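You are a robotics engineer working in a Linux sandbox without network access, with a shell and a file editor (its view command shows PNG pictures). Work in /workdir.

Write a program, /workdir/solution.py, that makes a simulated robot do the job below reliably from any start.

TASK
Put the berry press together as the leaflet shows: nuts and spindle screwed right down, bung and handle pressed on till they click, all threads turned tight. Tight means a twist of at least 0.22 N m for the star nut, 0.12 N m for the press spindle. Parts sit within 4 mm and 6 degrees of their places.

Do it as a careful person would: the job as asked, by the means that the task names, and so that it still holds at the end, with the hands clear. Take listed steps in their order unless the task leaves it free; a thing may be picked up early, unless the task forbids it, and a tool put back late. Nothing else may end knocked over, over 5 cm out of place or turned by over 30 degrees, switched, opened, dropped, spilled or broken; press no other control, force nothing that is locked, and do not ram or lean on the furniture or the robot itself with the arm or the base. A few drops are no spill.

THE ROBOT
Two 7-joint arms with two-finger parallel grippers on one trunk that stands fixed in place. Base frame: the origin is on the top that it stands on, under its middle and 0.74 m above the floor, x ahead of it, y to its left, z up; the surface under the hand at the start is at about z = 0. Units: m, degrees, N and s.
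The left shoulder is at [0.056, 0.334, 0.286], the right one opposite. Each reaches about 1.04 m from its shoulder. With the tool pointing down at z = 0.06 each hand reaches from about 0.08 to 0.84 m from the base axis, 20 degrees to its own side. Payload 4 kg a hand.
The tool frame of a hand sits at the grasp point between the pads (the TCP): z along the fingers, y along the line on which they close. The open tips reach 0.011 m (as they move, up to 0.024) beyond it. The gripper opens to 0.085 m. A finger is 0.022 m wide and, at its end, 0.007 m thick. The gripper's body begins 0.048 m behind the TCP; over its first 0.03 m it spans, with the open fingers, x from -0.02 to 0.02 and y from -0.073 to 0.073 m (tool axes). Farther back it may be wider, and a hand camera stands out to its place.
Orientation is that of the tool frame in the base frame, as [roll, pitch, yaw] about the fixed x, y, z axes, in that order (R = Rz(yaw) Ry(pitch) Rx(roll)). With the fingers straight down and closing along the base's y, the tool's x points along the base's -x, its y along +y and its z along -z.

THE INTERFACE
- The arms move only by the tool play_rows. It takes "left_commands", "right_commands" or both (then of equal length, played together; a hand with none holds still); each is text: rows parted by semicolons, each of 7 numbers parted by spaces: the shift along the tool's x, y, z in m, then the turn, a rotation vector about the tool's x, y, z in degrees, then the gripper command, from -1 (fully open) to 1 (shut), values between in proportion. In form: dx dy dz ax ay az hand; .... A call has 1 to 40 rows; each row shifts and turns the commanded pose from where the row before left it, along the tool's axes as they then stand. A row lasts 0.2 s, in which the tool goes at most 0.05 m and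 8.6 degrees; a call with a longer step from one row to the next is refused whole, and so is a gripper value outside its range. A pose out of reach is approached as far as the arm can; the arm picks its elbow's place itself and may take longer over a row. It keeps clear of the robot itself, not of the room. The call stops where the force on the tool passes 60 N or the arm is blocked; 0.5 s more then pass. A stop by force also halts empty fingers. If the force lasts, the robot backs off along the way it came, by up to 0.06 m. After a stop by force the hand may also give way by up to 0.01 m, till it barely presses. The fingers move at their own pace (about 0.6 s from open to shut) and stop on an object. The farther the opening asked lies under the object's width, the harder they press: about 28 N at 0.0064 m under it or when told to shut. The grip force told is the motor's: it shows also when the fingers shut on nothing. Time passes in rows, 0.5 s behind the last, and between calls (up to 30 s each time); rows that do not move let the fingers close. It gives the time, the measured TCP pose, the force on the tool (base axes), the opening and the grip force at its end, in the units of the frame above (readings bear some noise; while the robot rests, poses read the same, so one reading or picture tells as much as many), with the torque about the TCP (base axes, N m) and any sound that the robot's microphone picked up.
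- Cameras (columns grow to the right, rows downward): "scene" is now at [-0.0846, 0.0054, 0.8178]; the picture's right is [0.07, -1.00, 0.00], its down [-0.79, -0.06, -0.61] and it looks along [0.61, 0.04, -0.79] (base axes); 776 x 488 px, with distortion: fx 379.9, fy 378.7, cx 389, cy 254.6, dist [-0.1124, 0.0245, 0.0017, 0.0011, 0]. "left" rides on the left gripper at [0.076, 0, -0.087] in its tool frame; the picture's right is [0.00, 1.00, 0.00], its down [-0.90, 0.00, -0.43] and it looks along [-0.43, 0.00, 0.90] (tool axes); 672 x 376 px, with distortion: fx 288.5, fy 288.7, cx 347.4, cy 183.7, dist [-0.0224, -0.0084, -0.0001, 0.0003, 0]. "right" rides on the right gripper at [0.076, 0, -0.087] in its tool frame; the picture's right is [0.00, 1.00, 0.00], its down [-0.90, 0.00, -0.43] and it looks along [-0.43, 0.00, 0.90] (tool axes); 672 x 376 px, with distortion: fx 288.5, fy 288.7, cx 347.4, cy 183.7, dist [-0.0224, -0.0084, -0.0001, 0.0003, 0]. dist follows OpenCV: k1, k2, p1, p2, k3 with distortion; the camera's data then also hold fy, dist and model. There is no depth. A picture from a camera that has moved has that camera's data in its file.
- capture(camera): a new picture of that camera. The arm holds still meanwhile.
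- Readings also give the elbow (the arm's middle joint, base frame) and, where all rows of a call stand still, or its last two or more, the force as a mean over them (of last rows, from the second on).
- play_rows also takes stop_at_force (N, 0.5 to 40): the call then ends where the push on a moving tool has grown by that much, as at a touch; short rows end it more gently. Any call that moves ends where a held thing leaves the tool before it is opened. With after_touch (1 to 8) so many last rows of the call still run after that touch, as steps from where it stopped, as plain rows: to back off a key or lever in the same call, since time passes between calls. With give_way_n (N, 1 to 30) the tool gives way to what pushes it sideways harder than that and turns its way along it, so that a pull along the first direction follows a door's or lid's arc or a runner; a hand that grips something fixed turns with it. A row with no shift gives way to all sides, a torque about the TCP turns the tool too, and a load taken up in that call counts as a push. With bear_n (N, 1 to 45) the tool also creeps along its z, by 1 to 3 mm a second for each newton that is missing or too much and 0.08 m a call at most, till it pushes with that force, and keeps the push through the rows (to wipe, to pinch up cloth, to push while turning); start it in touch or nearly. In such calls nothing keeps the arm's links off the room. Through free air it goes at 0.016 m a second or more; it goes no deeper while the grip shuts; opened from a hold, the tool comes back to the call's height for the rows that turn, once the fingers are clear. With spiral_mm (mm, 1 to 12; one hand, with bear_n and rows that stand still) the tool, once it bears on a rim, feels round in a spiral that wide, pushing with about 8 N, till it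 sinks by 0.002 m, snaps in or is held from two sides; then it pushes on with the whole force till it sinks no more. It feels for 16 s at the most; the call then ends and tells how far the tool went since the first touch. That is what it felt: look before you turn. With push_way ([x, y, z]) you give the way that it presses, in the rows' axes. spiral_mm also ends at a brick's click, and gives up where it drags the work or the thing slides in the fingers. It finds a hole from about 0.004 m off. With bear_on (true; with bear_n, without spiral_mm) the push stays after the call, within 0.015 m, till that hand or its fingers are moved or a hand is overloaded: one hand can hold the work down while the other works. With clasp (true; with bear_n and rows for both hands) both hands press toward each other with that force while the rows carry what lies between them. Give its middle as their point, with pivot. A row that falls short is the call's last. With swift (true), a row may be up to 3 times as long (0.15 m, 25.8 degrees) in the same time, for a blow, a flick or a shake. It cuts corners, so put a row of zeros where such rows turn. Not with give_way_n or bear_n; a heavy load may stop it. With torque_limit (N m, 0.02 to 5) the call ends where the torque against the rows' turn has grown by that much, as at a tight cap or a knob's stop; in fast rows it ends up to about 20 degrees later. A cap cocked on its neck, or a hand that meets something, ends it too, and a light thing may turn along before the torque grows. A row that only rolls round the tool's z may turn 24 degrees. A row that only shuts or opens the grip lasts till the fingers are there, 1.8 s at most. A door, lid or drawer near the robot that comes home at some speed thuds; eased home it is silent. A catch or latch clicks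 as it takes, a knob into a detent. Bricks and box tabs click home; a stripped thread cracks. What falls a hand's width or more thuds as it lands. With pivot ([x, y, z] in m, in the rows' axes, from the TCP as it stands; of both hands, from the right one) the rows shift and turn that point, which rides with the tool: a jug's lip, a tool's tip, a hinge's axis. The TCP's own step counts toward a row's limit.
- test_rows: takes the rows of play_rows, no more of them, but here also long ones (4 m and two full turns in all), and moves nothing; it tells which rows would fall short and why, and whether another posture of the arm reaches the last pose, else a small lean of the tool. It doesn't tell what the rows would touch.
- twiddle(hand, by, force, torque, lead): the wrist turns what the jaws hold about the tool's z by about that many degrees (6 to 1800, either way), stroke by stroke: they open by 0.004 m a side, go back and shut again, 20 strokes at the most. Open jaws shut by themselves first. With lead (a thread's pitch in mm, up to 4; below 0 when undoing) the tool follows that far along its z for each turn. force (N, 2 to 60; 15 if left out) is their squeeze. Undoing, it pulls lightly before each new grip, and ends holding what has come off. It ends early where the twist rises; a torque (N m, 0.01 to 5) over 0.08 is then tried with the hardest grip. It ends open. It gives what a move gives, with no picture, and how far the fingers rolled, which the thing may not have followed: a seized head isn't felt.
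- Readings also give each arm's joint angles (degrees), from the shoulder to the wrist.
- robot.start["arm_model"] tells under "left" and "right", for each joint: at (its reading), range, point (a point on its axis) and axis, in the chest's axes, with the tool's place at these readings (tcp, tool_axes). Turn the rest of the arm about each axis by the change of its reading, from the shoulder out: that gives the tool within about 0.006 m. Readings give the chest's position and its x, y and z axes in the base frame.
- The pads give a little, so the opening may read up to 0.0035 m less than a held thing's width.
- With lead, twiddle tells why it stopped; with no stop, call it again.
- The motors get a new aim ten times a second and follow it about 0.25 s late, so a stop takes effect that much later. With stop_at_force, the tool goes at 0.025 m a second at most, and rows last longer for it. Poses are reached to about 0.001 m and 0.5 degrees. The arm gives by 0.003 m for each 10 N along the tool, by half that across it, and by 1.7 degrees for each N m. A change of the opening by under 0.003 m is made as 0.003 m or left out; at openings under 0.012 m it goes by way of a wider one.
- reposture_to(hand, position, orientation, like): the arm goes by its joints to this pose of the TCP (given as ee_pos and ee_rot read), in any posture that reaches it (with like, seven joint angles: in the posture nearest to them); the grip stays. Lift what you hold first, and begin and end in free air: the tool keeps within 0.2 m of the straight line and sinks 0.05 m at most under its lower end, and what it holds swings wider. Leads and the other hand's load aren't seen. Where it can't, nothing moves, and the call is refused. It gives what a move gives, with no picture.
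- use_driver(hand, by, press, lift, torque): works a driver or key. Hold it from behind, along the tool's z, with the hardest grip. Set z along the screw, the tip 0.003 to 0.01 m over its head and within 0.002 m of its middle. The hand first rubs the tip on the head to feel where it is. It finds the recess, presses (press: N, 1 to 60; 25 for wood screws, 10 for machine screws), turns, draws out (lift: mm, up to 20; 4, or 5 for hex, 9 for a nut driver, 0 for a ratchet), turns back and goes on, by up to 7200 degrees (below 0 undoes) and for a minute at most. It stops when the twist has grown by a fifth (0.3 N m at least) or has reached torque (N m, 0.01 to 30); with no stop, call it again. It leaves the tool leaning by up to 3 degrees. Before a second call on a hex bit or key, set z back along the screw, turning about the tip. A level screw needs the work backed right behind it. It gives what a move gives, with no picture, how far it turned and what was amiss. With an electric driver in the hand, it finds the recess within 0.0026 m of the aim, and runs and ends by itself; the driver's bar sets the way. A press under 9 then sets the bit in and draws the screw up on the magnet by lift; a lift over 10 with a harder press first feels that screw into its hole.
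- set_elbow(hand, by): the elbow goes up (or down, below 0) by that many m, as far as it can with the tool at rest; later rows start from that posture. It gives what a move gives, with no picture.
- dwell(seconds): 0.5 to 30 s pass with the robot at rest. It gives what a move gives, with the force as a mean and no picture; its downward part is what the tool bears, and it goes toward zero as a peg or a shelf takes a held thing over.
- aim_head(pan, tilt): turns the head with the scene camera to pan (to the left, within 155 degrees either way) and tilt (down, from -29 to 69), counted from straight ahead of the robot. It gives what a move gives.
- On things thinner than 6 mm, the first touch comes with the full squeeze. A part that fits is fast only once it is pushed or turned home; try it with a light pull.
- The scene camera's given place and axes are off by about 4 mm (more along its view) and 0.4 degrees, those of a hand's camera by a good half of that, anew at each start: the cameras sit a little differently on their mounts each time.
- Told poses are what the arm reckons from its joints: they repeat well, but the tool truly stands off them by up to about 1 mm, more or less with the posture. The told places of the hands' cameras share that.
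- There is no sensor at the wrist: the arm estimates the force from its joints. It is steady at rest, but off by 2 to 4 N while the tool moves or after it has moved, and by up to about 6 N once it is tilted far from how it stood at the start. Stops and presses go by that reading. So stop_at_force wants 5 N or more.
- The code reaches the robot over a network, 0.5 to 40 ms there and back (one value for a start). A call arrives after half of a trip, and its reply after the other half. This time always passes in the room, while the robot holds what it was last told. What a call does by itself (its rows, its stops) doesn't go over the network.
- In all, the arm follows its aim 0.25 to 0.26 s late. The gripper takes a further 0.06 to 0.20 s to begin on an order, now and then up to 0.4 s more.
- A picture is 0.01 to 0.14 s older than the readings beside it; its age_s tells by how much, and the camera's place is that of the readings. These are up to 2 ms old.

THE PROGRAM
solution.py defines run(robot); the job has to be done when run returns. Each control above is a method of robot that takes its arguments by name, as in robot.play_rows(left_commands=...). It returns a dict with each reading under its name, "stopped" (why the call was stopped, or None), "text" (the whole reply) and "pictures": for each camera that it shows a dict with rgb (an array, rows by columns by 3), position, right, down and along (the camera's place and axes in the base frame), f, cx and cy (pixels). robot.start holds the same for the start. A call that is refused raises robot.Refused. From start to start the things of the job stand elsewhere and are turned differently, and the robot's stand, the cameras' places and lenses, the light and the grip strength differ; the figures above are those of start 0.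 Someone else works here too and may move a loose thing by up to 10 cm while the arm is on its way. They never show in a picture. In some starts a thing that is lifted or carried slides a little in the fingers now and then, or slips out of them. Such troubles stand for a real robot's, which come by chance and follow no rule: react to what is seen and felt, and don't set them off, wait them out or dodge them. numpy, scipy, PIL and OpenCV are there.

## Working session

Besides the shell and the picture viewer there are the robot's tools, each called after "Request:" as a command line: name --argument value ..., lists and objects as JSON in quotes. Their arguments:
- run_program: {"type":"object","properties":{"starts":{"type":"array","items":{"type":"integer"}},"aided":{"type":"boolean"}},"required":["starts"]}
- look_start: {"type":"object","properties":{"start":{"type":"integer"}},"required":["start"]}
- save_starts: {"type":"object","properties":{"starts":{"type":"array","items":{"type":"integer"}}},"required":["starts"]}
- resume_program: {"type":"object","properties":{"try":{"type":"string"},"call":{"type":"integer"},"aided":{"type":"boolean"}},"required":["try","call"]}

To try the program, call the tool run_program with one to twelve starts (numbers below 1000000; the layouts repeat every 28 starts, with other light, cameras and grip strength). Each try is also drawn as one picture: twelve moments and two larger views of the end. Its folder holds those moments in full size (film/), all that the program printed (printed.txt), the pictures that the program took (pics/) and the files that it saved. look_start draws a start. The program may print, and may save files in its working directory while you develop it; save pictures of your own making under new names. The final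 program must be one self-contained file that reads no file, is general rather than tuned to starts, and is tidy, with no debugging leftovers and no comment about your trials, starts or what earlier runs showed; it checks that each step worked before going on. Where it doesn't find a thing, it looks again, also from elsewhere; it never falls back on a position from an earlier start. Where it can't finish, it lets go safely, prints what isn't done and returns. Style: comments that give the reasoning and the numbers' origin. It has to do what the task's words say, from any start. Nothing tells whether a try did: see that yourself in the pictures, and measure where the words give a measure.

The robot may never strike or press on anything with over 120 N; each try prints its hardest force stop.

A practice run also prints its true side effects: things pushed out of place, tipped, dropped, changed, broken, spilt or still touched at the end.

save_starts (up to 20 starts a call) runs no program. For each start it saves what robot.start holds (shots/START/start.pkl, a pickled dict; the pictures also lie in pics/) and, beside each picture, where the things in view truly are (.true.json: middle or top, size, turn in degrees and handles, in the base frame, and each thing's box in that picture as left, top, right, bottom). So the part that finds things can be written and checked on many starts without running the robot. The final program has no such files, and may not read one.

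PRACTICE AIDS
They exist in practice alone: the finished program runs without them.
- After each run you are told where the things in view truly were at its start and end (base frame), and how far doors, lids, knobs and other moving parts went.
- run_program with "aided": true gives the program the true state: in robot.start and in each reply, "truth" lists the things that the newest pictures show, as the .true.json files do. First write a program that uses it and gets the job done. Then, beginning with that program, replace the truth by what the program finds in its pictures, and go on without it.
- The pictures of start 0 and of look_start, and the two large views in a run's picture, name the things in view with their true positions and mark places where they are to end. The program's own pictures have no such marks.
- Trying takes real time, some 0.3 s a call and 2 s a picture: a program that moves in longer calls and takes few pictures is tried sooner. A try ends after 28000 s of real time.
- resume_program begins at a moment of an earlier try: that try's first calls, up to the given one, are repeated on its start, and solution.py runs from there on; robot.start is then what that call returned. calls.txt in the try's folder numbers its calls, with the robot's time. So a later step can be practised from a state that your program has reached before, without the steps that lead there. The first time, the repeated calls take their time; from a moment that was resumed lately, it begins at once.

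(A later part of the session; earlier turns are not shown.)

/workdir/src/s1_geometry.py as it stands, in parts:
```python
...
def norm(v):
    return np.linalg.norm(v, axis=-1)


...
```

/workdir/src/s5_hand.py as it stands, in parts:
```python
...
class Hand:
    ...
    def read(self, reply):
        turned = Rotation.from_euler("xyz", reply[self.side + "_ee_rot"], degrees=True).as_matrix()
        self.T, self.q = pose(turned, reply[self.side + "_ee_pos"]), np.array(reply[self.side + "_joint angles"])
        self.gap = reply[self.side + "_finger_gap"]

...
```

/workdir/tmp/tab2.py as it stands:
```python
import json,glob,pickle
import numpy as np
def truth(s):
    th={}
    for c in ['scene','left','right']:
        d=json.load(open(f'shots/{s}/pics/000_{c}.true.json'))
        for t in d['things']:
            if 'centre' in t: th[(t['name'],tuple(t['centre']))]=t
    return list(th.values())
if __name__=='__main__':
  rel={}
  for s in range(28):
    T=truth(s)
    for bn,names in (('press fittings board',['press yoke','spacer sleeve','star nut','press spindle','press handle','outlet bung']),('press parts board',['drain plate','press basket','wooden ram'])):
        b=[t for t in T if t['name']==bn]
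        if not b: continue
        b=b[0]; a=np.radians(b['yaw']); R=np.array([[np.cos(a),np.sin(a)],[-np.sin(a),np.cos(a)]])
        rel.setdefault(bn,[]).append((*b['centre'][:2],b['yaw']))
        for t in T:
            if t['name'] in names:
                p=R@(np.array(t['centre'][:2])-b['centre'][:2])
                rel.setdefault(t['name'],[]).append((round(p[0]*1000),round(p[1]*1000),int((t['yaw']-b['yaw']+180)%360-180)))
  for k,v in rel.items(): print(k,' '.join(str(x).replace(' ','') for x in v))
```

```bash
cd /workdir; python - <<'EOF'
exec(open('tmp/v0.py').read())
far={}
for s in range(28):
    for t in truth(s):
        if any(k in t['name'] for k in('board','leaflet','base')): continue
        c=np.array(t['centre']); D=min(norm(c[:2]-(.056,y)) for y in(.334,-.334)); y=.334 if c[1]>0 else -.334
        if D>.72: far.setdefault(t['name'],[]).append(f"{s}:{D:.2f}/t{t['tilt']}/a{abs((t['yaw']-math.degrees(math.atan2(c[1]-y,c[0]-.056))+90)%180-90):.0f}/z{c[2]*1e3:.0f}")
for k,v in far.items(): print(k,*v)
print([ (s,*t['centre'][:2]) for s in range(28) for t in truth(s) if 'base' in t['name']])
EOF
```

```text
Traceback (most recent call last):
  File "<stdin>", line 7, in <module>
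KeyError: 'tilt'
```

```bash
cd /workdir; python - <<'EOF'
exec(open('tmp/v0.py').read())
far={}
for s in range(28):
    for t in truth(s):
        if any(k in t['name'] for k in('board','leaflet','base')): continue
        if 'tilt' not in t: print('no tilt',s,t); continue
        c=np.array(t['centre']); D=min(norm(c[:2]-(.056,y)) for y in(.334,-.334)); y=.334 if c[1]>0 else -.334
        if D>.72: far.setdefault(t['name'],[]).append(f"{s}:{D:.2f}/t{t['tilt']}/a{abs((t['yaw']-math.degrees(math.atan2(c[1]-y,c[0]-.056))+90)%180-90):.0f}/z{c[2]*1e3:.0f}")
for k,v in far.items(): print(k,*v)
print([ (s,*t['centre'][:2]) for s in range(28) for t in truth(s) if 'base' in t['name']])
EOF
```

```text
no tilt 7 {'name': 'citrus press lever', 'centre': [0.772, 0.786, 0.386], 'handles': [[0.78, 0.794, 0.49]], 'moves': 'turns', 'axis': [0.71, -0.71, 0.0], 'pivot': [0.75, 0.764, 0.249], 'now': 80.0, 'shut_open': [80.0, 0.0]}
no tilt 15 {'name': 'citrus press lever', 'centre': [0.772, 0.786, 0.386], 'handles': [[0.78, 0.794, 0.49]], 'moves': 'turns', 'axis': [0.71, -0.71, 0.0], 'pivot': [0.75, 0.764, 0.249], 'now': 80.0, 'shut_open': [80.0, 0.0]}
no tilt 22 {'name': 'citrus press lever', 'centre': [0.772, 0.786, 0.386], 'handles': [[0.78, 0.794, 0.49]], 'moves': 'turns', 'axis': [0.71, -0.71, 0.0], 'pivot': [0.75, 0.764, 0.249], 'now': 80.0, 'shut_open': [80.0, 0.0]}
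star nut 1:0.74/t0/a1/z20 5:0.74/t0/a51/z20 7:0.72/t0/a40/z20 7:0.75/t0/a12/z20 8:0.77/t0/a28/z11 8:0.73/t0/a14/z20 9:0.74/t0/a64/z20 9:0.74/t0/a30/z20 10:0.72/t0/a53/z20 10:0.75/t0/a32/z20 12:0.73/t0/a31/z20 12:0.75/t0/a29/z20 14:0.74/t0/a53/z20 15:0.76/t0/a49/z20 17:0.75/t0/a10/z20 18:0.72/t0/a62/z20 18:0.76/t0/a28/z20 19:0.74/t0/a54/z20 22:0.74/t0/a21/z20 24:0.78/t52/a70/z14 24:0.73/t0/a57/z20 26:0.74/t0/a88/z20 27:0.75/t0/a40/z20
press handle 1:0.78/t0/a47/z21 4:0.76/t0/a48/z21 5:0.80/t0/a50/z21 6:0.80/t180/a60/z12 7:0.83/t18/a60/z20 8:0.77/t0/a85/z21 9:0.77/t0/a23/z21 10:0.82/t0/a54/z21 12:0.78/t0/a40/z21 14:0.78/t0/a56/z21 15:0.83/t0/a73/z21 17:0.85/t3/a2/z13 18:0.84/t0/a77/z21 19:0.88/t180/a78/z12 22:0.76/t0/a62/z21 24:0.78/t0/a47/z21 26:0.80/t90/a41/z12 27:0.79/t0/a76/z21
outlet bung 1:0.81/t93/a30/z18 4:0.77/t93/a63/z18 5:0.79/t93/a69/z18 6:0.75/t93/a81/z18 7:0.82/t93/a61/z18 8:0.78/t93/a81/z18 9:0.82/t93/a40/z18 10:0.78/t93/a16/z18 12:0.82/t0/a59/z28 14:0.87/t93/a26/z9 15:0.84/t93/a59/z18 17:0.83/t93/a85/z18 18:0.82/t93/a39/z18 19:0.76/t93/a65/z18 22:0.81/t93/a89/z18 24:0.86/t95/a71/z18 26:0.81/t96/a35/z18 27:0.83/t93/a28/z18
[(0, 0.462, 0.033), (1, 0.529, 0.066), (2, 0.443, 0.025), (3, 0.517, -0.007), (4, 0.473, -0.007), (5, 0.533, 0.077), (6, 0.437, 0.02), (7, 0.49, 0.108), (8, 0.505, 0.101), (9, 0.548, 0.062), (10, 0.555, 0.068), (11, 0.526, 0.045), (12, 0.521, 0.092), (13, 0.526, -0.062), (14, 0.527, 0.078), (15, 0.528, 0.104), (16, 0.509, -0.06), (17, 0.506, 0.101), (18, 0.525, 0.082), (19, 0.561, 0.04), (20, 0.487, 0.042), (21, 0.428, 0.077), (22, 0.492, 0.119), (23, 0.469, 0.02), (24, 0.565, 0.058), (25, 0.49, -0.01), (26, 0.498, 0.085), (27, 0.546, 0.067)]
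```

```bash
cd /workdir && wc -l src/*.py && cat src/s1_geometry.py src/s2_parts.py
```

```text
  211 src/s1_geometry.py
  101 src/s2_parts.py
  115 src/s3_arm.py
  271 src/s4_vision.py
  323 src/s5_hand.py
   86 src/s6_find.py
  222 src/s7_plans.py
  390 src/s8_job.py
 1719 total
"""Puts the berry press together, in the order of its leaflet.

Every thing has a small solid model. The hand cameras place the models by their edges and colours;
grips, handovers and arm paths are then planned against those models. Each step is checked by feel
(depth, snap, twist) and by a picture, and is tried again if it has failed.
Lengths are metres and angles degrees, except in the models, which are written in millimetres.
"""
import contextlib
import copy
import functools
import itertools
import math

import cv2
import numpy as np
from scipy.spatial.transform import Rotation

MM = 0.001
X, Y, Z = EYE = np.eye(3)


# ---------------------------------------------------------------------------------------------------
# Geometry. A pose is a 4 x 4 matrix; most helpers also take stacks of them.

def norm(v):
    return np.linalg.norm(v, axis=-1)


def unit(v):
    v = np.asarray(v, float)
    return v / np.maximum(norm(v), 1e-12)[..., None]


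def turn(axis, degrees):
    """Rotation matrices about one unit axis (Rodrigues' formula)."""
    a, K = np.radians(degrees)[..., None, None], np.cross(EYE, axis)
    return EYE + np.sin(a) * K + (1 - np.cos(a)) * (K @ K)


def pose(R=EYE, p=(0, 0, 0)):
    R, p = np.asarray(R, float), np.asarray(p, float)
    T = np.zeros(np.broadcast_shapes(R.shape[:-2], p.shape[:-1]) + (4, 4))
    T[..., :3, :3], T[..., :3, 3], T[..., 3, 3] = R, p, 1
    return T


def inverse(T):
    back = np.swapaxes(T[..., :3, :3], -1, -2)
    return pose(back, -(back @ T[..., :3, 3:])[..., 0])


def apply(T, points):
    return points @ np.swapaxes(T[..., :3, :3], -1, -2) + T[..., None, :3, 3]


def shifted(T, by):
    return pose(p=by) @ T


def nudge(v):
    """The pose of a shift v[:3] and a rotation vector v[3:] in radians."""
    return pose(Rotation.from_rotvec(v[3:]).as_matrix(), v[:3])


def angle(a, b):
    return np.degrees(np.arccos(np.clip((unit(a) * unit(b)).sum(-1), -1, 1)))


def swing(a, b):
    """The smallest rotation that takes direction a to direction b."""
    axis = np.cross(a, b)
    return turn(unit(axis if norm(axis) > 1e-9 else np.cross(a, (0.6, 0.8, 0))), angle(a, b))


def between(A, B, shares):
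    """Poses on the straight line from A to B."""
    way = Rotation.from_matrix(A[:3, :3].T @ B[:3, :3]).as_rotvec()
    return pose(A[:3, :3] @ Rotation.from_rotvec(np.outer(shares, way)).as_matrix(),
                A[:3, 3] + np.outer(shares, B[:3, 3] - A[:3, 3]))


def ring(count):
    a = np.linspace(0, 2 * np.pi, count, endpoint=False)
    return np.c_[np.cos(a), np.sin(a), np.zeros(count)]


def box(x0, x1, y0, y1):
    return [(x0, y0), (x1, y0), (x1, y1), (x0, y1)]


def bounds(points):
    columns = points.reshape(-1, 3).T.copy()
    return columns.min(1), columns.max(1)


class Solid:
    """A cone frustum (radius r, or r to r1) or a convex prism (outline), from z0 to z1, in mm.

    It may have a round bore; `at` and `axes` place it in its thing. `rims` and `sides` say which of
    its edges show in a picture, and `colour` names its paint (None: bare steel, which mirrors).
    """

    def __init__(self, z0, z1, r=None, r1=None, outline=None, bore=0, at=(0, 0, 0), axes=EYE,
                 rims=(0, 1), sides=True, colour=None):
        self.z, self.bore, self.T = np.array([z0, z1]) * MM, bore * MM, pose(axes, np.array(at) * MM)
        self.rims, self.sides, self.colour, self.round = rims, sides, colour, outline is None
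        if self.round:
            self.r = np.array([r, r1 or r]) * MM
        else:
            self.corners = np.c_[outline, np.zeros(len(outline))] * MM
            self.normals = unit(np.cross(np.roll(self.corners, -1, 0) - self.corners, Z))
            self.normals *= np.sign((self.corners[0] - self.corners.mean(0)) @ self.normals[0])
            self.offsets = (self.normals * self.corners).sum(1)

    def moved(self, T):
        solid = copy.copy(self)
        solid.T = T @ self.T
        return solid

    def distance(self, points):
        """Signed distance of points from the surface, below 0 inside."""
        p = (points - self.T[:3, 3]) @ self.T[:3, :3]
        z, radius = p[..., 2], np.hypot(p[..., 0], p[..., 1])
        if self.round:
            side = radius - np.interp(z, self.z, self.r)
        else:
            side = np.max([p @ normal - offset for normal, offset in zip(self.normals, self.offsets)], 0)
        if self.bore:
            side = np.maximum(side, self.bore - radius)
        end = np.maximum(self.z[0] - z, z - self.z[1])
        return np.where((side > 0) & (end > 0), np.hypot(side, end), np.maximum(side, end))

    @staticmethod
    def line(a, b, step):
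        count = max(1, round(norm(b - a) / step))
        return a + np.outer((np.arange(count) + 0.5) / count, b - a), np.tile(unit(b - a), (count, 1))

    @staticmethod
    def circle(r, z, step):
        spokes = ring(max(12, round(2 * np.pi * r / step)))
        return spokes * r + z * Z, np.cross(Z, spokes)

    def rim(self, z, step):
        if self.round:
            return [self.circle(np.interp(z, self.z, self.r), z, step)]
        corners = self.corners + z * Z
        return [self.line(a, b, step) for a, b in zip(corners, np.roll(corners, -1, 0))]

    def edges(self, eye, step):
        """Points on the rims and on the contour as seen from `eye`, and the edges' directions there."""
        found = [(np.zeros((0, 3)), np.zeros((0, 3)))]
        for z in self.z[list(self.rims)]:
            found += self.rim(z, step) + ([self.circle(self.bore, z, step)] if self.bore else [])
        eye = (eye - self.T[:3, 3]) @ self.T[:3, :3] * (1, 1, 0)
        if self.sides and self.round and norm(eye) > 1.2 * self.r[0]:
            grazing = math.degrees(math.acos(self.r[0] / norm(eye)))
            for spoke in turn(Z, (-grazing, grazing)) @ unit(eye):
                found.append(self.line(*(np.outer(self.r, spoke) + np.outer(self.z, Z)), step))
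        elif self.sides and not self.round:
            facing = self.normals @ eye > self.offsets
            for corner in self.corners[facing != np.roll(facing, 1)]:
                found.append(self.line(*(corner + np.outer(self.z, Z)), step))
        points, directions = map(np.concatenate, zip(*found))
        return apply(self.T, points), directions @ self.T[:3, :3].T

    def surface(self, step):
        """Points about `step` apart all over the outside, and in a bore that a finger can enter."""
        layers = []
        for z in np.linspace(*self.z, math.ceil(np.ptp(self.z) / step) + 1):
            layers += [points for points, _ in self.rim(z, step)] + ([] if self.round else [self.corners + z * Z])
            layers += [self.circle(self.bore, z, step)[0]] if self.bore > 0.02 else []
        low, high = bounds(np.concatenate(layers))
        spans = (np.linspace(a, b, math.ceil((b - a) / step) + 1)[1:-1] for a, b in zip(low[:2], high[:2]))
        ends = apply(self.T, np.array(list(itertools.product(*spans, self.z))).reshape(-1, 3))
        return np.r_[apply(self.T, np.concatenate(layers)), ends[self.distance(ends) < 1e-6]]


class Shape:
    """A union of solids. `step` (mm) is the spacing of its edge points."""

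    def __init__(self, solids, step=2):
        self.solids, self.step = solids, step * MM
        surfaces = [solid.surface(max(0.006, 2 * self.step)) for solid in solids]
        self.points, self.bounds = np.concatenate(surfaces), [bounds(points) for points in surfaces]
        self.low, self.high = bounds(self.points)
        self.middle, self.size = (self.low + self.high) / 2, norm(self.high - self.low)

    def distance(self, points, far=1.0):
        """Signed distance of points from the shape; those beyond `far` just get that value."""
        within = np.abs(points - self.middle) < self.high - self.middle + far
        near = within[..., 0] & within[..., 1] & within[..., 2]
        result = np.full(near.shape, far)
        if near.any():
            points = points[near]
            low, high = bounds(points)
            result[near] = np.min([result[near]] + [solid.distance(points) for solid, (a, b) in zip(self.solids, self.bounds)
                                                    if min(*(high - a), *(b - low)) > -far], 0)
        return result

    def hides(self, points, eye, margin=-0.2 * MM):
        """Whether the shape, grown by `margin`, stands between points and the eye. Rays are probed for 0.4 m."""
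        reach = np.r_[0, np.geomspace(1, 40, 20), 47:400:7] * MM
        reach = np.minimum(reach, norm(eye - points)[:, None] - 0.03)  # the camera's own housing doesn't count
        rays = points[:, None] + unit(eye - points)[:, None] * reach[..., None]
        return (self.distance(rays, 2 * abs(margin)) < margin).any(1)

    def edges(self, eye):
        """The edge points that show from `eye`, and the edges' directions there."""
        points, directions = map(np.concatenate, zip(*[s.edges(eye, self.step) for s in self.solids]))
        shown = ~self.hides(points, eye)
        return points[shown], directions[shown]


# ---------------------------------------------------------------------------------------------------
# The things. Each is drawn as it sits in the finished press, with its origin in the middle of its
# underside. The sizes are measured from close pictures.

ACROSS = np.c_[Y, Z, X]  # axes of a solid that is drawn in the y-z plane and runs along x
ROUND = turn(Z, np.arange(0, 360, 10))
HALF_TURN = turn(Z, (0, 180))


class Kind:
    """What is known of a sort of thing beforehand.

    spins: the turns about its z that leave it unchanged; reversible: it may also be turned end over end.
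    rests: the tilts about its x at which it can lie. grain: the spacing, in mm, of the places tried in a search.
    clear: the support (see there) that it gets in good pictures; mirroring and rounded edges lower it.
    holds: where it can be pinched, each as a line's two ends, the direction of closing and the width, in mm.
    """

    def __init__(self, solids, spins=EYE[None], reversible=False, rests=(0,), grain=3, step=2, colour=None,
                 clear=0.5, holds=()):
        self.shape, self.spins, self.rests, self.grain = Shape(solids, step), spins, rests, grain * MM
        self.colour, self.clear, self.holds = colour, clear, holds
        self.symmetries = pose(spins)
        if reversible:
            self.symmetries = np.r_[self.symmetries, self.symmetries @ pose(turn(X, 180), Z * self.shape.high[2])]
        painted = np.concatenate([s.surface(self.shape.size / 25) for s in solids if s.colour == colour])
        self.painted = painted[np.linspace(0, len(painted) - 1, 41).astype(int)].clip(min=(-1, -1, 0))

    def lying(self, R):
        """The poses with rotations R that have the middle over the origin and the lowest point at z = 0."""
        shift = -(R @ self.shape.middle)
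        shift[..., 2] = -(R[..., 2, :] @ self.shape.points.clip(min=(-1, -1, 0)).T).min(-1)
        return pose(R, shift)

    def attitudes(self):
        """Every rest at every heading, so close that the ends move by two grains; those that look alike once."""
        headings = turn(Z, np.linspace(0, 360, 4 * math.ceil(np.pi * self.shape.size / self.grain / 8), endpoint=False))
        kept = np.zeros((0, 3, 3))
        for R in (headings @ turn(X, self.rests)[:, None]).reshape(-1, 3, 3):
            if len(self.spins) == len(ROUND):
                alike = angle((R @ self.symmetries[:, :3, 2:3])[:, None, :, 0], kept[:, :, 2]) < 1
            else:
                alike = np.einsum("sij,kij->sk", R @ self.symmetries[:, :3, :3], kept) > 2.9997
            if not alike.any():
                kept = np.r_[kept, R[None]]
        return self.lying(kept)


def upright(z0, z1, width, y=0):
    """A hold along the z axis, or beside it."""
    return (0, y, z0), (0, y, z1), Y, width


ROD = 0.085  # the rods stand this far to either side of the tub's middle
OUTLET = np.array([0, -0.077, 0])
TABLE = Kind([Solid(-500, 0, outline=box(-2000, 2000, -2000, 2000))], step=500)
# A board is drawn on into the table, so that a thing sunk in it is plainly inside.
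BOARD = Kind([Solid(-20, 9, outline=box(-150, 150, -145, 145), rims=(1,), sides=False, colour="green")], HALF_TURN,
             grain=12, step=10, colour="green")
BASE = Kind([Solid(0, 17, outline=[(107, 71), (-107, 71), (-107, -50), (-30, -94), (30, -94), (107, -50)], colour="red"),
             Solid(18, 42, 65.2, bore=61.4), Solid(18, 22, 62, rims=(), sides=False),
             Solid(18, 41.6, 13, bore=5.9, at=OUTLET / MM),
             Solid(88, 110, 5, at=(0, 0, 26), axes=turn(X, 90), rims=(1,)),  # the spout
             *(Solid(18, 177, 4.8, at=(side * ROD / MM, 0, 0)) for side in (1, -1))], grain=8, step=4, colour="red")
LEAFLET = Kind([Solid(-210, 210, outline=[(-93, 5), (-89, 3), (61, 263), (57, 265)], axes=ACROSS, colour="grey"),
                Solid(0, 4, outline=box(-210, 210, -96, 96), rims=(1,), colour="grey"),
                Solid(-130, 130, outline=[(-85, 5), (60, 5), (45, 225)], axes=ACROSS, rims=(), sides=False)],
               grain=14, step=12, colour="grey")
TALL_HOLDER = Kind([Solid(0, 30, 15, bore=6.5, colour="wood")], ROUND, colour="wood", clear=0.6)
LOW_HOLDER = Kind([Solid(0, 13, 13, bore=6.5, colour="wood")], ROUND, colour="wood", clear=0.6)
PEG = Kind([Solid(0, 32, 5)], ROUND)  # a sleeve stands on one

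BUNG = Kind([Solid(0, 14, 5.2, 6, colour="yellow"), Solid(14, 17, 9.2, colour="yellow"), Solid(17, 36, 7.9, colour="yellow")],
            ROUND, rests=(94, 0, 180), grain=2.5, step=1.5, colour="yellow", clear=0.32,
            holds=[upright(18, 36, 16), upright(0, 13, 12), ((-5, 0, 18), (5, 0, 18), Z, 36)])
PLATE = Kind([Solid(0, 6, 58.3, colour="grey"), Solid(6, 10, 42, 39.6, colour="grey"), Solid(10, 30, 11, colour="grey")],
             ROUND, rests=(0, 153), grain=5, step=3, colour="grey", clear=0.7,
             holds=[upright(11, 30, 22), ((44, 0, 3), (58, 0, 3), Z, 6)])
BASKET = Kind([Solid(0, 85, 50.8, bore=43.2, colour="wood"), Solid(10, 22, 52, bore=50), Solid(63, 75, 52, bore=50)],
              ROUND, reversible=True, rests=(0, 90), grain=4, step=3, colour="wood", clear=0.43,
              holds=[upright(56, 85, 10.4, y=47)])
RAM = Kind([Solid(0, 10, 41.5, colour="wood"), Solid(10, 91, 12, colour="wood")], ROUND, rests=(0, 110), grain=4, step=3,
           colour="wood", clear=0.65, holds=[upright(30, 91, 24)])
SLEEVE = Kind([Solid(0, 132, 9.5, bore=5.4)], ROUND, reversible=True, rests=(90, 0), clear=0.55, holds=[upright(50, 132, 19)])
YOKE = Kind([Solid(0, 15.5, outline=box(-102, 102, -15, 15), colour="red"), Solid(16, 22, 13, bore=6.1),
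             *(Solid(0, 15.6, 5.5, at=(side * ROD / MM, 0, 0), sides=False) for side in (1, -1))],  # the holes' rims
            HALF_TURN, rests=(0, 90, 180), grain=5, step=3, colour="red", clear=0.68,
            holds=[((-45, 0, 8), (45, 0, 8), Y, 30), ((20, 0, 8), (60, 0, 8), Z, 16)])
NUT = Kind([Solid(0, 8, 10, bore=4.3, colour="grey"), Solid(8, 22, outline=18.2 * ring(6)[:, :2], bore=4.1, colour="grey")],
           turn(Z, np.arange(0, 360, 60)), rests=(0, 52, 90, 180), step=1.5, colour="grey", clear=0.53,
           holds=[upright(8, 22, 32), ((-8, 0, 11), (8, 0, 11), Z, 22)])
SPINDLE = Kind([Solid(0, 60, 5.5, colour="grey"), Solid(60, 76, 14.4, colour="grey"), Solid(76, 92, 4.6, colour="grey")],
               ROUND, rests=(82, 0), step=1.5, colour="grey", clear=0.32, holds=[upright(60, 76, 29), upright(15, 58, 12)])
HANDLE = Kind([Solid(0, 14, 11.7, bore=5.2, rims=(0,), colour="grey"), Solid(14, 24, 11.7, rims=(1,), colour="grey"),
               *(Solid(a, b, r, at=(0, 0, 14), axes=ACROSS, rims=rims, colour="grey")
                 for a, b, r, rims in ((-38, 38, 4.8, ()), (-52, -38, 7.7, (0, 1)), (38, 52, 7.7, (0, 1))))],
              HALF_TURN, rests=(0, 45, 90, 135, 180), grain=4, step=1.5, colour="grey", clear=0.43,
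              holds=[upright(8, 24, 24), *(((38, 0, 14), (52, 0, 14), way, 16) for way in turn(X, range(0, 180, 15)) @ Y)])
```

```bash
cd /workdir && cat src/s3_arm.py src/s4_vision.py
```

```text
# ---------------------------------------------------------------------------------------------------
# The robot's own shape and kinematics.

OPEN = 0.085
SPARE = 0.016  # the fingers open this much wider than a part
DOWN = np.diag([-1.0, 1.0, -1.0])  # fingers straight down, camera looking along the base's x
# The hand camera's nominal mount, as the task gives it: 25.5 degrees off the fingers' direction.
MOUNT = pose(turn(Y, -25.47) @ turn(Z, 90), (0.0757, 0, -0.0867))


def tip(gap):
    """How far the finger tips reach past the TCP: they swing on 57 mm links, 11 mm open to 24 mm shut."""
    return math.sqrt(0.057 ** 2 - (gap / 2 - 0.0055) ** 2) - 0.033


@functools.lru_cache(None)
def gripper(gap_mm):
    """The hand at an opening, in the tool frame: (the two fingers, all that is behind them)."""
    half, end = gap_mm / 2, tip(gap_mm * MM) / MM
    knuckle = np.interp(gap_mm, (0, 85), (62, 69)), np.interp(gap_mm, (0, 85), (-64, -87))
    pad = [(half, end), (half + 7, end), (half + 7, end - 37.5), (half, end - 37.5)]
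    finger = box(half + 7, half + 14, end - 45, end - 6)
    links = [(half + 3, end - 39), (half + 15, end - 35), (half + 32, end - 47), knuckle, (38, -93), (5, -80)]
    fingers = [Solid(-11, 11, outline=np.multiply(o, (s, 1)), axes=ACROSS) for o in (pad, finger) for s in (1, -1)]
    body = [Solid(-19.5, 19.5, outline=np.multiply(links, (s, 1)), axes=ACROSS) for s in (1, -1)]
    body += [Solid(-70, -48, outline=box(-20, 20, -20, 20)), Solid(-140, -70, 40), Solid(-260, -140, 47),
             Solid(-105, -70, outline=box(40, 94, -16, 16)),  # the camera
             Solid(-115, -80, outline=box(-60, -35, -17, 17)), Solid(-170, -140, outline=box(30, 75, -47, 47))]
    return Shape(fingers, 2), Shape(body, 6)


def hand_at(gap):
    return gripper(round(min(max(gap, 0), OPEN) / MM))


class Arm:
    """Kinematics of one 7-joint arm, for stacks of postures."""

    RADIUS = 0.06  # of the links at their thickest, the joints

    def __init__(self, start, side):
        model, chest = start["arm_model"][side], np.array(start["chest position"])
        self.at, self.range = np.array(model["at"]), np.array(model["range"])
        self.pivots, self.axes = np.array(model["point"]) + chest, unit(model["axis"])
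        self.tool = pose(Rotation.from_matrix(np.array(model["tool_axes"]).T).as_matrix(), model["tcp"] + chest)
        # With all joints at 0 the arm stands straight up: that gives its lengths and each joint's sense.
        places, tools, axes = (v[0] for v in self.forward(np.zeros((1, 7))))
        self.shoulder = np.r_[places[0, :2], places[1, 2]]
        self.upper, self.fore, self.hand = np.diff(np.r_[places[1::2, 2], tools[2, 3]])
        self.sense = np.sign([axis @ way for axis, way in zip(axes, (Z, Y, Z, Y, Z, Y, Z))])
        self.upright, self.outward = tools[:3, :3], np.sign(self.shoulder[1])

    def forward(self, q):
        """The joints' places, the tool's pose and the joints' axes."""
        T, places, axes = np.tile(np.eye(4), (len(q), 1, 1)), [], []
        for pivot, axis, change in zip(self.pivots, self.axes, (q - self.at).T):
            places.append(T[:, :3, :3] @ pivot + T[:, :3, 3])
            axes.append(T[:, :3, :3] @ axis)
            R = turn(axis, change)
            T = T @ pose(R, pivot - R @ pivot)
        return np.stack(places, 1), T @ self.tool, np.stack(axes, 1)

    def ideal(self, T, swivel, flip):
        """Joint angles of an arm without sideways offsets. Swivel 0 is elbow up, above 0 it goes outward."""
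        wrist = T[:, :3, 3] - self.hand * T[:, :3, 2] - self.shoulder
        span, way = norm(wrist), unit(wrist)
        bend = np.degrees(np.arccos(np.clip(
            (span ** 2 - self.upper ** 2 - self.fore ** 2) / (2 * self.upper * self.fore), -1, 1)))
        along = np.minimum((self.upper ** 2 - self.fore ** 2 + span ** 2) / (2 * span), self.upper - 1e-6)
        up, a = unit(Z - way * way[:, 2:]), np.radians(swivel)[:, None]
        elbow = along[:, None] * way + np.sqrt(self.upper ** 2 - along ** 2)[:, None] * (
            np.cos(a) * up + np.sin(a) * np.cross(up, way) * self.outward)

        def bearing(v):
            return np.degrees(np.arctan2(v[:, 1], v[:, 0]))

        pan, lift = bearing(elbow), angle(elbow, Z)
        R = turn(Z, pan) @ turn(Y, lift)
        roll = bearing(np.einsum("nji,nj->ni", R, wrist - elbow))
        W = np.swapaxes(R @ turn(Z, roll) @ turn(Y, bend), 1, 2) @ T[:, :3, :3] @ self.upright.T
        return np.c_[pan, lift, roll, bend, bearing(W[:, :, 2] * flip[:, None]), angle(W[:, :, 2], Z) * flip,
                     bearing(W[:, 2] * (-1, 1, 1) * flip[:, None])] * self.sense

    def solve(self, T, swivel, flip):
        """Joint angles for poses. A second pass makes up for the real links' offsets of a few mm."""
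        miss = T[:, :3, 3] - self.forward(self.ideal(T, swivel, flip))[1][:, :3, 3]
        return self.ideal(shifted(T, miss), swivel, flip)

    def strain(self, q):
        """A cost that grows near the joints' ends and the stretched elbow; infinite within 8 degrees of them."""
        room = np.minimum(q - self.range[:, 0], self.range[:, 1] - q)
        return np.where(room.min(-1) < 8, np.inf, (np.maximum(0, 35 - room) ** 2).sum(-1) / 10)

    def postures(self, T):
        """For each pose a choice of postures, and a cost of each that favours a high elbow and a bent wrist."""
        swivel = np.array([-15, 5, 25, 45, 65])
        q = self.solve(np.repeat(T, 5, 0), np.tile(swivel, len(T)), np.ones(5 * len(T))).reshape(len(T), 5, 7)
        return q, self.strain(q) + 1.5 * np.abs(swivel - 10) + 4 * np.maximum(0, 25 - np.abs(q[..., 5]))

    def follow(self, q, T):
        """The postures at poses T if the arm goes there from posture q with its elbow kept as it is."""
        _, elbow, wrist = self.forward(q[None])[0][0, 1::2] - self.shoulder
        way = unit(wrist)
        up = unit(Z - way * way[2])
        swivel = math.degrees(math.atan2(elbow @ np.cross(up, way) * self.outward, elbow @ up))
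        return self.solve(T, np.full(len(T), swivel), np.full(len(T), np.sign(q[5] * self.sense[5])))

    def spine(self, q):
        """Points along the upper arm (but for the shoulder, which stays where it is), the forearm and the wrist."""
        shoulder, elbow, wrist, flange = np.moveaxis(self.forward(q)[0][:, (1, 3, 5, 6), None], 1, 0)
        share = np.linspace(0.125, 1, 8)[:, None]
        return np.concatenate([shoulder + share[2:] * (elbow - shoulder), elbow + share * (wrist - elbow),
                               wrist + share[2:6:2] * (flange - wrist)], 1)


# ---------------------------------------------------------------------------------------------------
# Seeing.

# Paints as (ln R/G, ln B/G), which doesn't change with the brightness. Glare turns red into pink.
PAINTS = {"green": [(0.0, -0.2)], "grey": [(0.11, -0.11)], "wood": [(0.24, -0.36), (0.38, -0.46), (0.5, -0.6)],
          "red": [(0.33, -0.1), (0.6, -0.13), (1.0, -0.2)], "yellow": [(0.33, -0.9), (0.37, -1.3)]}


def sample(image, uv):
    """The image's values at pixel places, interpolated; 0 outside."""
    places = uv.reshape(-1, 2).astype(np.float32)
    rows = np.resize(places, (len(places) // 1024 + 1, 1024, 2))  # remap takes no more than 32767 rows
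    values = cv2.remap(image, rows, None, cv2.INTER_LINEAR)
    return values.reshape((-1,) + image.shape[2:])[:len(places)].reshape(uv.shape[:-1] + image.shape[2:])


class View:
    """One picture, freed of its lens distortion, and where it was taken."""

    def __init__(self, picture, hand=None):
        # cx and cy count from the first pixel's corner, OpenCV from its middle.
        self.K = np.array([[picture["f"], 0, picture["cx"] - 0.5], [0, picture["fy"], picture["cy"] - 0.5], [0, 0, 1]])
        size = picture["rgb"].shape[1::-1]
        maps = cv2.initUndistortRectifyMap(self.K, np.array(picture["dist"], float), None, self.K, size, cv2.CV_32FC1)
        self.rgb = cv2.remap(picture["rgb"], *maps, cv2.INTER_CUBIC, borderMode=cv2.BORDER_REPLICATE)
        self.hand, self.own, self.cache = hand, [], {}
        self.free = np.zeros(size[::-1], np.uint8)  # the pixels that aren't taken up by the hand itself
        self.free[2:-2, 2:-2] = 1
        if hand is None:
            axes = Rotation.from_matrix(np.c_[picture["right"], picture["down"], picture["along"]])
            self.tool = pose(axes.as_matrix(), picture["position"])
            return
        self.tool = hand.T
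        self.own = hand.shapes()
        for solid in (s for shape, _ in self.own for s in shape.solids):
            local = apply(inverse(hand.mount), solid.surface(0.02))
            if local[:, 2].min() > 0.01:
                cv2.fillConvexPoly(self.free, cv2.convexHull(self.pixels(local).astype(np.int32)), 0)
        self.free = cv2.erode(self.free, np.ones((5, 5), np.uint8))

    @property
    def T(self):
        return self.tool @ self.hand.mount if self.hand else self.tool

    def pixels(self, local):
        """Where points given in the camera's frame show."""
        return local[..., :2] / np.maximum(local[..., 2:], 1e-3) * self.K.diagonal()[:2] + self.K[:2, 2]

    def project(self, points):
        return self.pixels(apply(inverse(self.T), points))

    def across(self, local, directions):
        """Unit vectors in the picture at right angles to edges given in the camera's frame."""
        return unit(self.pixels(local + 1e-4 * directions) - self.pixels(local))[..., ::-1] * (-1, 1)

    def cached(self, key, make):
        if key not in self.cache:
            self.cache[key] = make()
        return self.cache[key]

    @property
    def tone(self):
        """The picture with its shadows lifted a little, since the fingers and several parts are black."""
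        return self.cached("tone", lambda: cv2.GaussianBlur(255 * (self.rgb / np.float32(255)) ** 0.7, (0, 0), 0.6))

    def grain(self, blur):
        """Per pixel (cos 2a, sin 2a, free) of the gradient's direction a, fading to 0 where there is no edge."""
        def make():
            dx, dy = (cv2.Sobel(self.tone, cv2.CV_32F, *order) / 8 for order in ((1, 0), (0, 1)))
            xx, yy, xy = (cv2.GaussianBlur((a * b).sum(2), (0, 0), blur) for a, b in ((dx, dx), (dy, dy), (dx, dy)))
            total = xx + yy + 25 / math.sqrt(blur)  # the picture's noise gives about a fifth of this
            return np.dstack([(xx - yy) / total, 2 * xy / total, np.ones_like(xx)]) * self.free[..., None]
        return self.cached(("grain", blur), make)

    def paint(self, colour):
        """Per pixel, how likely it has that paint."""
        def make():
            logs = np.log(cv2.GaussianBlur(self.rgb.astype(np.float32), (0, 0), 0.8) + 2)
            u, v = logs[..., 0] - logs[..., 1], logs[..., 2] - logs[..., 1]
            odds = {name: sum(((u - a) ** 2 + (v - b) ** 2 + 0.004) ** -3 for a, b in shades)
                    for name, shades in PAINTS.items()}
            return odds[colour] / sum(odds.values()) * self.free
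        return self.cached(colour, make)

    def nearest_edges(self, uv, across, reach):
        """For each place, how far along `across` the likeliest edge lies (px), and a weight for it."""
        offsets = np.arange(-2 * reach - 2, 2 * reach + 3) / 2
        along = across[:, ::-1] * (-1, 1)
        strips = (uv[:, None, None] + across[:, None, None] * offsets[:, None, None]
                  + along[:, None, None] * np.array([-1.5, -0.5, 0.5, 1.5])[:, None])
        profile = sample(self.tone, strips).mean(2)
        slope = norm(profile[:, 2:] - profile[:, :-2])
        before, here, after = slope[:, :-2], slope[:, 1:-1], slope[:, 2:]
        merit = (here >= before) * (here > after) * here / (here + 15) * np.exp(-0.5 * (offsets[2:-2] / (0.6 * reach)) ** 2)
        best = np.arange(len(uv)), merit.argmax(1)
        before, here, after = before[best], here[best], after[best]
        vertex = np.clip(0.25 * (before - after) / np.minimum(before - 2 * here + after, -1e-6), -0.25, 0.25)
        return offsets[2:-2][best[1]] + vertex, (merit[best] > 0) * here ** 2 / (here ** 2 + 100)

    def edges(self, shape, T, others=()):
        """The edges of a shape at pose T that this picture shows, in the shape's frame."""
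        points, directions = shape.edges(apply(inverse(T), self.T[:3, 3])[0])
        uv = self.project(apply(T, points))
        shown, own = ((uv > 6) & (uv < np.subtract(self.free.shape[::-1], 7))).all(1), self.own
        if norm(apply(T, shape.middle)[0] - self.tool[:3, 3]) > shape.size / 2 + 0.03:  # it lies beyond the fingers
            shown, own = shown & (sample(self.free, uv) > 0), []
        for other, at in [*own, *others]:
            local = inverse(at)
            shown[shown] = ~other.hides(apply(local @ T, points[shown]), apply(local, self.T[:3, 3])[0], 1.0 * MM)
        return points[shown], directions[shown]


def align(sights, spread, start=np.zeros(6), reaches=(6, 4, 3, 2, 2)):
    """The small shift and turn (see nudge) that lays model edges on those of the pictures.

    A sight is (view, A, points, directions), where A takes the nudged points into the camera's frame.
    `spread` is the error expected beforehand in each of the six. Edges are sought ever closer (`reaches`, px).
    """
    v = np.array(start, float)
    for reach in reaches:
        rows, wanted, weights = [np.zeros((0, 6))], [[]], [[]]
        for view, A, points, directions in (s for s in sights if len(s[2])):
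            moved = apply(nudge(v), points)
            local = apply(A, moved)
            uv, across = view.pixels(local), view.across(local, directions @ (A @ nudge(v))[:3, :3].T)
            offset, weight = view.nearest_edges(uv, across, reach)
            pull = across * view.K.diagonal()[:2] / local[:, 2:]
            pull = np.c_[pull, -(pull * local[:, :2]).sum(1) / local[:, 2]] @ A[:3, :3]
            rows.append(np.c_[pull, np.cross(moved - v[:3], pull)])
            wanted.append(offset)
            weights.append(weight / max(4, len(weight) / 40))  # the points of an edge share their errors
        J, wanted, weights = map(np.concatenate, (rows, wanted, weights))
        change = np.zeros(6)
        for scale in (1.0, 0.4, 0.3, 0.3):  # Cauchy weights leave out stray edges
            w = weights / (1 + ((wanted - J @ change) / (scale * reach)) ** 2)
            change = np.linalg.solve(J.T * w @ J + np.diag(spread ** -2.0), J.T * w @ wanted - v / spread ** 2)
        v += change
    return v


def spread_of(shift_mm, turn_degrees):
    return np.r_[np.broadcast_to(shift_mm, 3) * MM, np.radians(np.broadcast_to(turn_degrees, 3))]


def refine(shape, T, views, spread, others=(), reaches=(6, 4, 3, 2, 2), frame=None):
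    """The pose near T that fits the pictures best. `spread` counts in `frame`, else level about the shape's middle."""
    frame = pose(p=apply(T, shape.middle)[0]) if frame is None else frame
    inner, sights = inverse(frame) @ T, []
    for view in views:
        points, directions = view.edges(shape, T, others)
        sights.append((view, inverse(view.T) @ frame, apply(inner, points), directions @ inner[:3, :3].T))
    return frame @ nudge(align(sights, spread, reaches=reaches)) @ inner


def agreement(grain, across):
    """1 where the picture has an edge that runs as the model's does, 0 on plain or cluttered ground."""
    return grain[..., 0] * (across[..., 0] ** 2 - across[..., 1] ** 2) + grain[..., 1] * 2 * across.prod(-1)


def balance(offsets, across):
    """Weights for edge points that favour rare directions, so that one long straight edge proves little."""
    outward = across * np.sign((offsets * across).sum(1))[:, None]
    crowd = np.exp(8 * (outward @ outward.T - 1)).sum(1) ** -0.7
    return crowd / crowd.mean()


def paint_factor(kind, T, views):
    """For poses T, 1 where most of the thing's body shows its paint, down to 0.2 where none does."""
    if not kind.colour:
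        return np.ones(T.shape[:-2])
    places = [view.project(apply(T, kind.painted)) for view in views]
    painted = sum(sample(view.paint(kind.colour), uv).sum(-1) for view, uv in zip(views, places))
    seen = sum(sample(view.free, uv).sum(-1) for view, uv in zip(views, places))
    return np.minimum(1, 0.2 + 1.3 * (painted + 1) / (seen + 2))


def support(thing, T, views, others=()):
    """How well the pictures bear out a thing at pose T: about 1 where it is, and under 0.5 elsewhere."""
    total, counts = 0.0, []
    for view in views:
        points, directions = view.edges(thing.shape, T, others)
        counts.append(len(points))
        if len(points):
            A = inverse(view.T) @ T
            local = apply(A, points)
            uv, across = view.pixels(local), view.across(local, directions @ A[:3, :3].T)
            offset, _ = view.nearest_edges(uv, across, 2)
            found = agreement(sample(view.grain(0.8), uv + across * offset[:, None]), across) / (1 + (offset / 1.2) ** 4)
            total += found @ balance(uv - uv.mean(0), across)
    count = max(sum(counts), 1.6 * max(counts) * (len(views) > 1)) + 20  # one picture out of several proves less
    return total / count * paint_factor(thing.kind, T, views) / thing.kind.clear


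# Directions spread evenly over the sphere, about 13 degrees apart, for which outlines are kept.
_height = np.linspace(-0.996, 0.996, 240)
BEARINGS = np.einsum("nij,nj->ni", turn(Z, 137.508 * np.arange(240)), np.outer(np.sqrt(1 - _height ** 2), X) + np.outer(_height, Z))


@functools.lru_cache(None)
def outline(kind, bearing):
    """48 of the edge points that show from one of the BEARINGS, with their directions."""
    shape, way = kind.shape, BEARINGS[bearing]
    edges = np.stack(shape.edges(shape.middle + way * max(0.35, 2 * shape.size)))
    share = balance(edges[0] - shape.middle, unit(np.cross(edges[1], way))).cumsum()
    return edges[:, np.searchsorted(share, (np.arange(48) + 0.5) / 48 * share[-1])]


def candidates(kind, views, spots, attitudes, count):
    """The poses, some mm or a turn apart, whose outline fits the pictures best with the thing on one of `spots`."""
    shape, found = kind.shape, []
    cells = np.floor(spots[:, :2] / max(0.06, 8 * kind.grain))
    for cell in np.unique(cells, axis=0):
        here = spots[(cells == cell).all(1)]
        total, seen = 0, 20.0 * len(views)  # so that what shows in few of the pictures counts for less
        for view in views:
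            A = inverse(view.T) @ shifted(attitudes, here.mean(0))
            bearings = (inverse(A)[:, :3, 3] - shape.middle) @ BEARINGS.T
            points, directions = np.stack([outline(kind, b) for b in bearings.argmax(1)], 1)
            local = apply(A, points)
            across = view.across(local, directions @ np.swapaxes(A[:, :3, :3], 1, 2))
            moves = (here - here.mean(0)) @ view.T[:3, :3]
            blur = round(0.45 * kind.grain * view.K[0, 0] / norm(local.mean((0, 1))))
            grain = sample(view.grain(min(max(blur, 1), 5)), view.pixels(local + moves[:, None, None]))
            total, seen = total + agreement(grain, across).sum(-1), seen + grain[..., 2].sum(-1)
        scores = total / seen
        i, j = np.unravel_index(np.argsort(-scores, axis=None)[:300], scores.shape)
        poses = shifted(attitudes[j], here[i])
        found += zip(scores[i, j] * paint_factor(kind, poses, views), poses)
    kept = []
    for score, T in sorted(found, key=lambda f: -f[0]):
        if len(kept) < count and all(apart(kind, T, other) > 3 * kind.grain for other in kept):
            kept.append(T)
    return kept


def apart(kind, A, B):
    """How far the thing's corners move between two poses, its symmetries aside."""
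    corners = np.array(list(itertools.product(*zip(kind.shape.low, kind.shape.high))))
    return norm(apply(A @ kind.symmetries, corners) - apply(B, corners)).max(1).min()


def pad_edges():
    """The edges of the open pads that their own camera sees, in the tool frame (measured from its pictures)."""
    lines = [((8.9, 43.7, 12), (8.9, 48.7, 12)), ((7.2, 42.7, 12), (-6.8, 42.7, 12)),
             ((-10.6, 42.7, 2), (-10.6, 42.7, -21)), ((11, 44.7, -25.3), (11, 48.7, -25.3)),
             ((11, 49.7, 2), (11, 49.7, -23))]
    found = [Solid.line(*(np.array(ends) * (1, side, 1) * MM), 1.2 * MM) for ends in lines for side in (1, -1)]
    return [np.concatenate(part) for part in zip(*found)]


def fit_mount(views, things=()):
    """Where a hand's camera truly sits: by the open pads in its pictures, and by things whose places are known."""
    mount, (points, directions) = views[0].hand.mount, pad_edges()
    A, start = inverse(MOUNT), np.zeros(6)
    if things:
        change = inverse(mount) @ MOUNT
        start = np.r_[change[:3, 3], Rotation.from_matrix(change[:3, :3]).as_rotvec()]
    points, directions = apply(A, points), directions @ A[:3, :3].T
    if not things:  # the camera may be some mm off, which is more than the edges lie apart
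        shifts = np.mgrid[-5:5.1:0.5, -5:5.1:0.5, -4:4.1:2].reshape(3, -1).T * MM
        uv, across = views[0].pixels(points + shifts[:, None]), views[0].across(points, directions)
        slope = norm(sum(sample(view.tone, uv + across) - sample(view.tone, uv - across) for view in views)) / len(views)
        start[:3] = shifts[(slope / (slope + 20)).sum(1).argmax()]
    sights = [(view, np.eye(4), points, directions) for view in views]
    for view, thing in itertools.product(views, things):
        points, directions = view.edges(thing.shape, thing.T)
        B = A @ inverse(view.tool) @ thing.T
        sights.append((view, np.eye(4), apply(B, points), directions @ B[:3, :3].T))
    return MOUNT @ inverse(nudge(align(sights, spread_of(2, 0.25), start, (3, 2, 2))))
```

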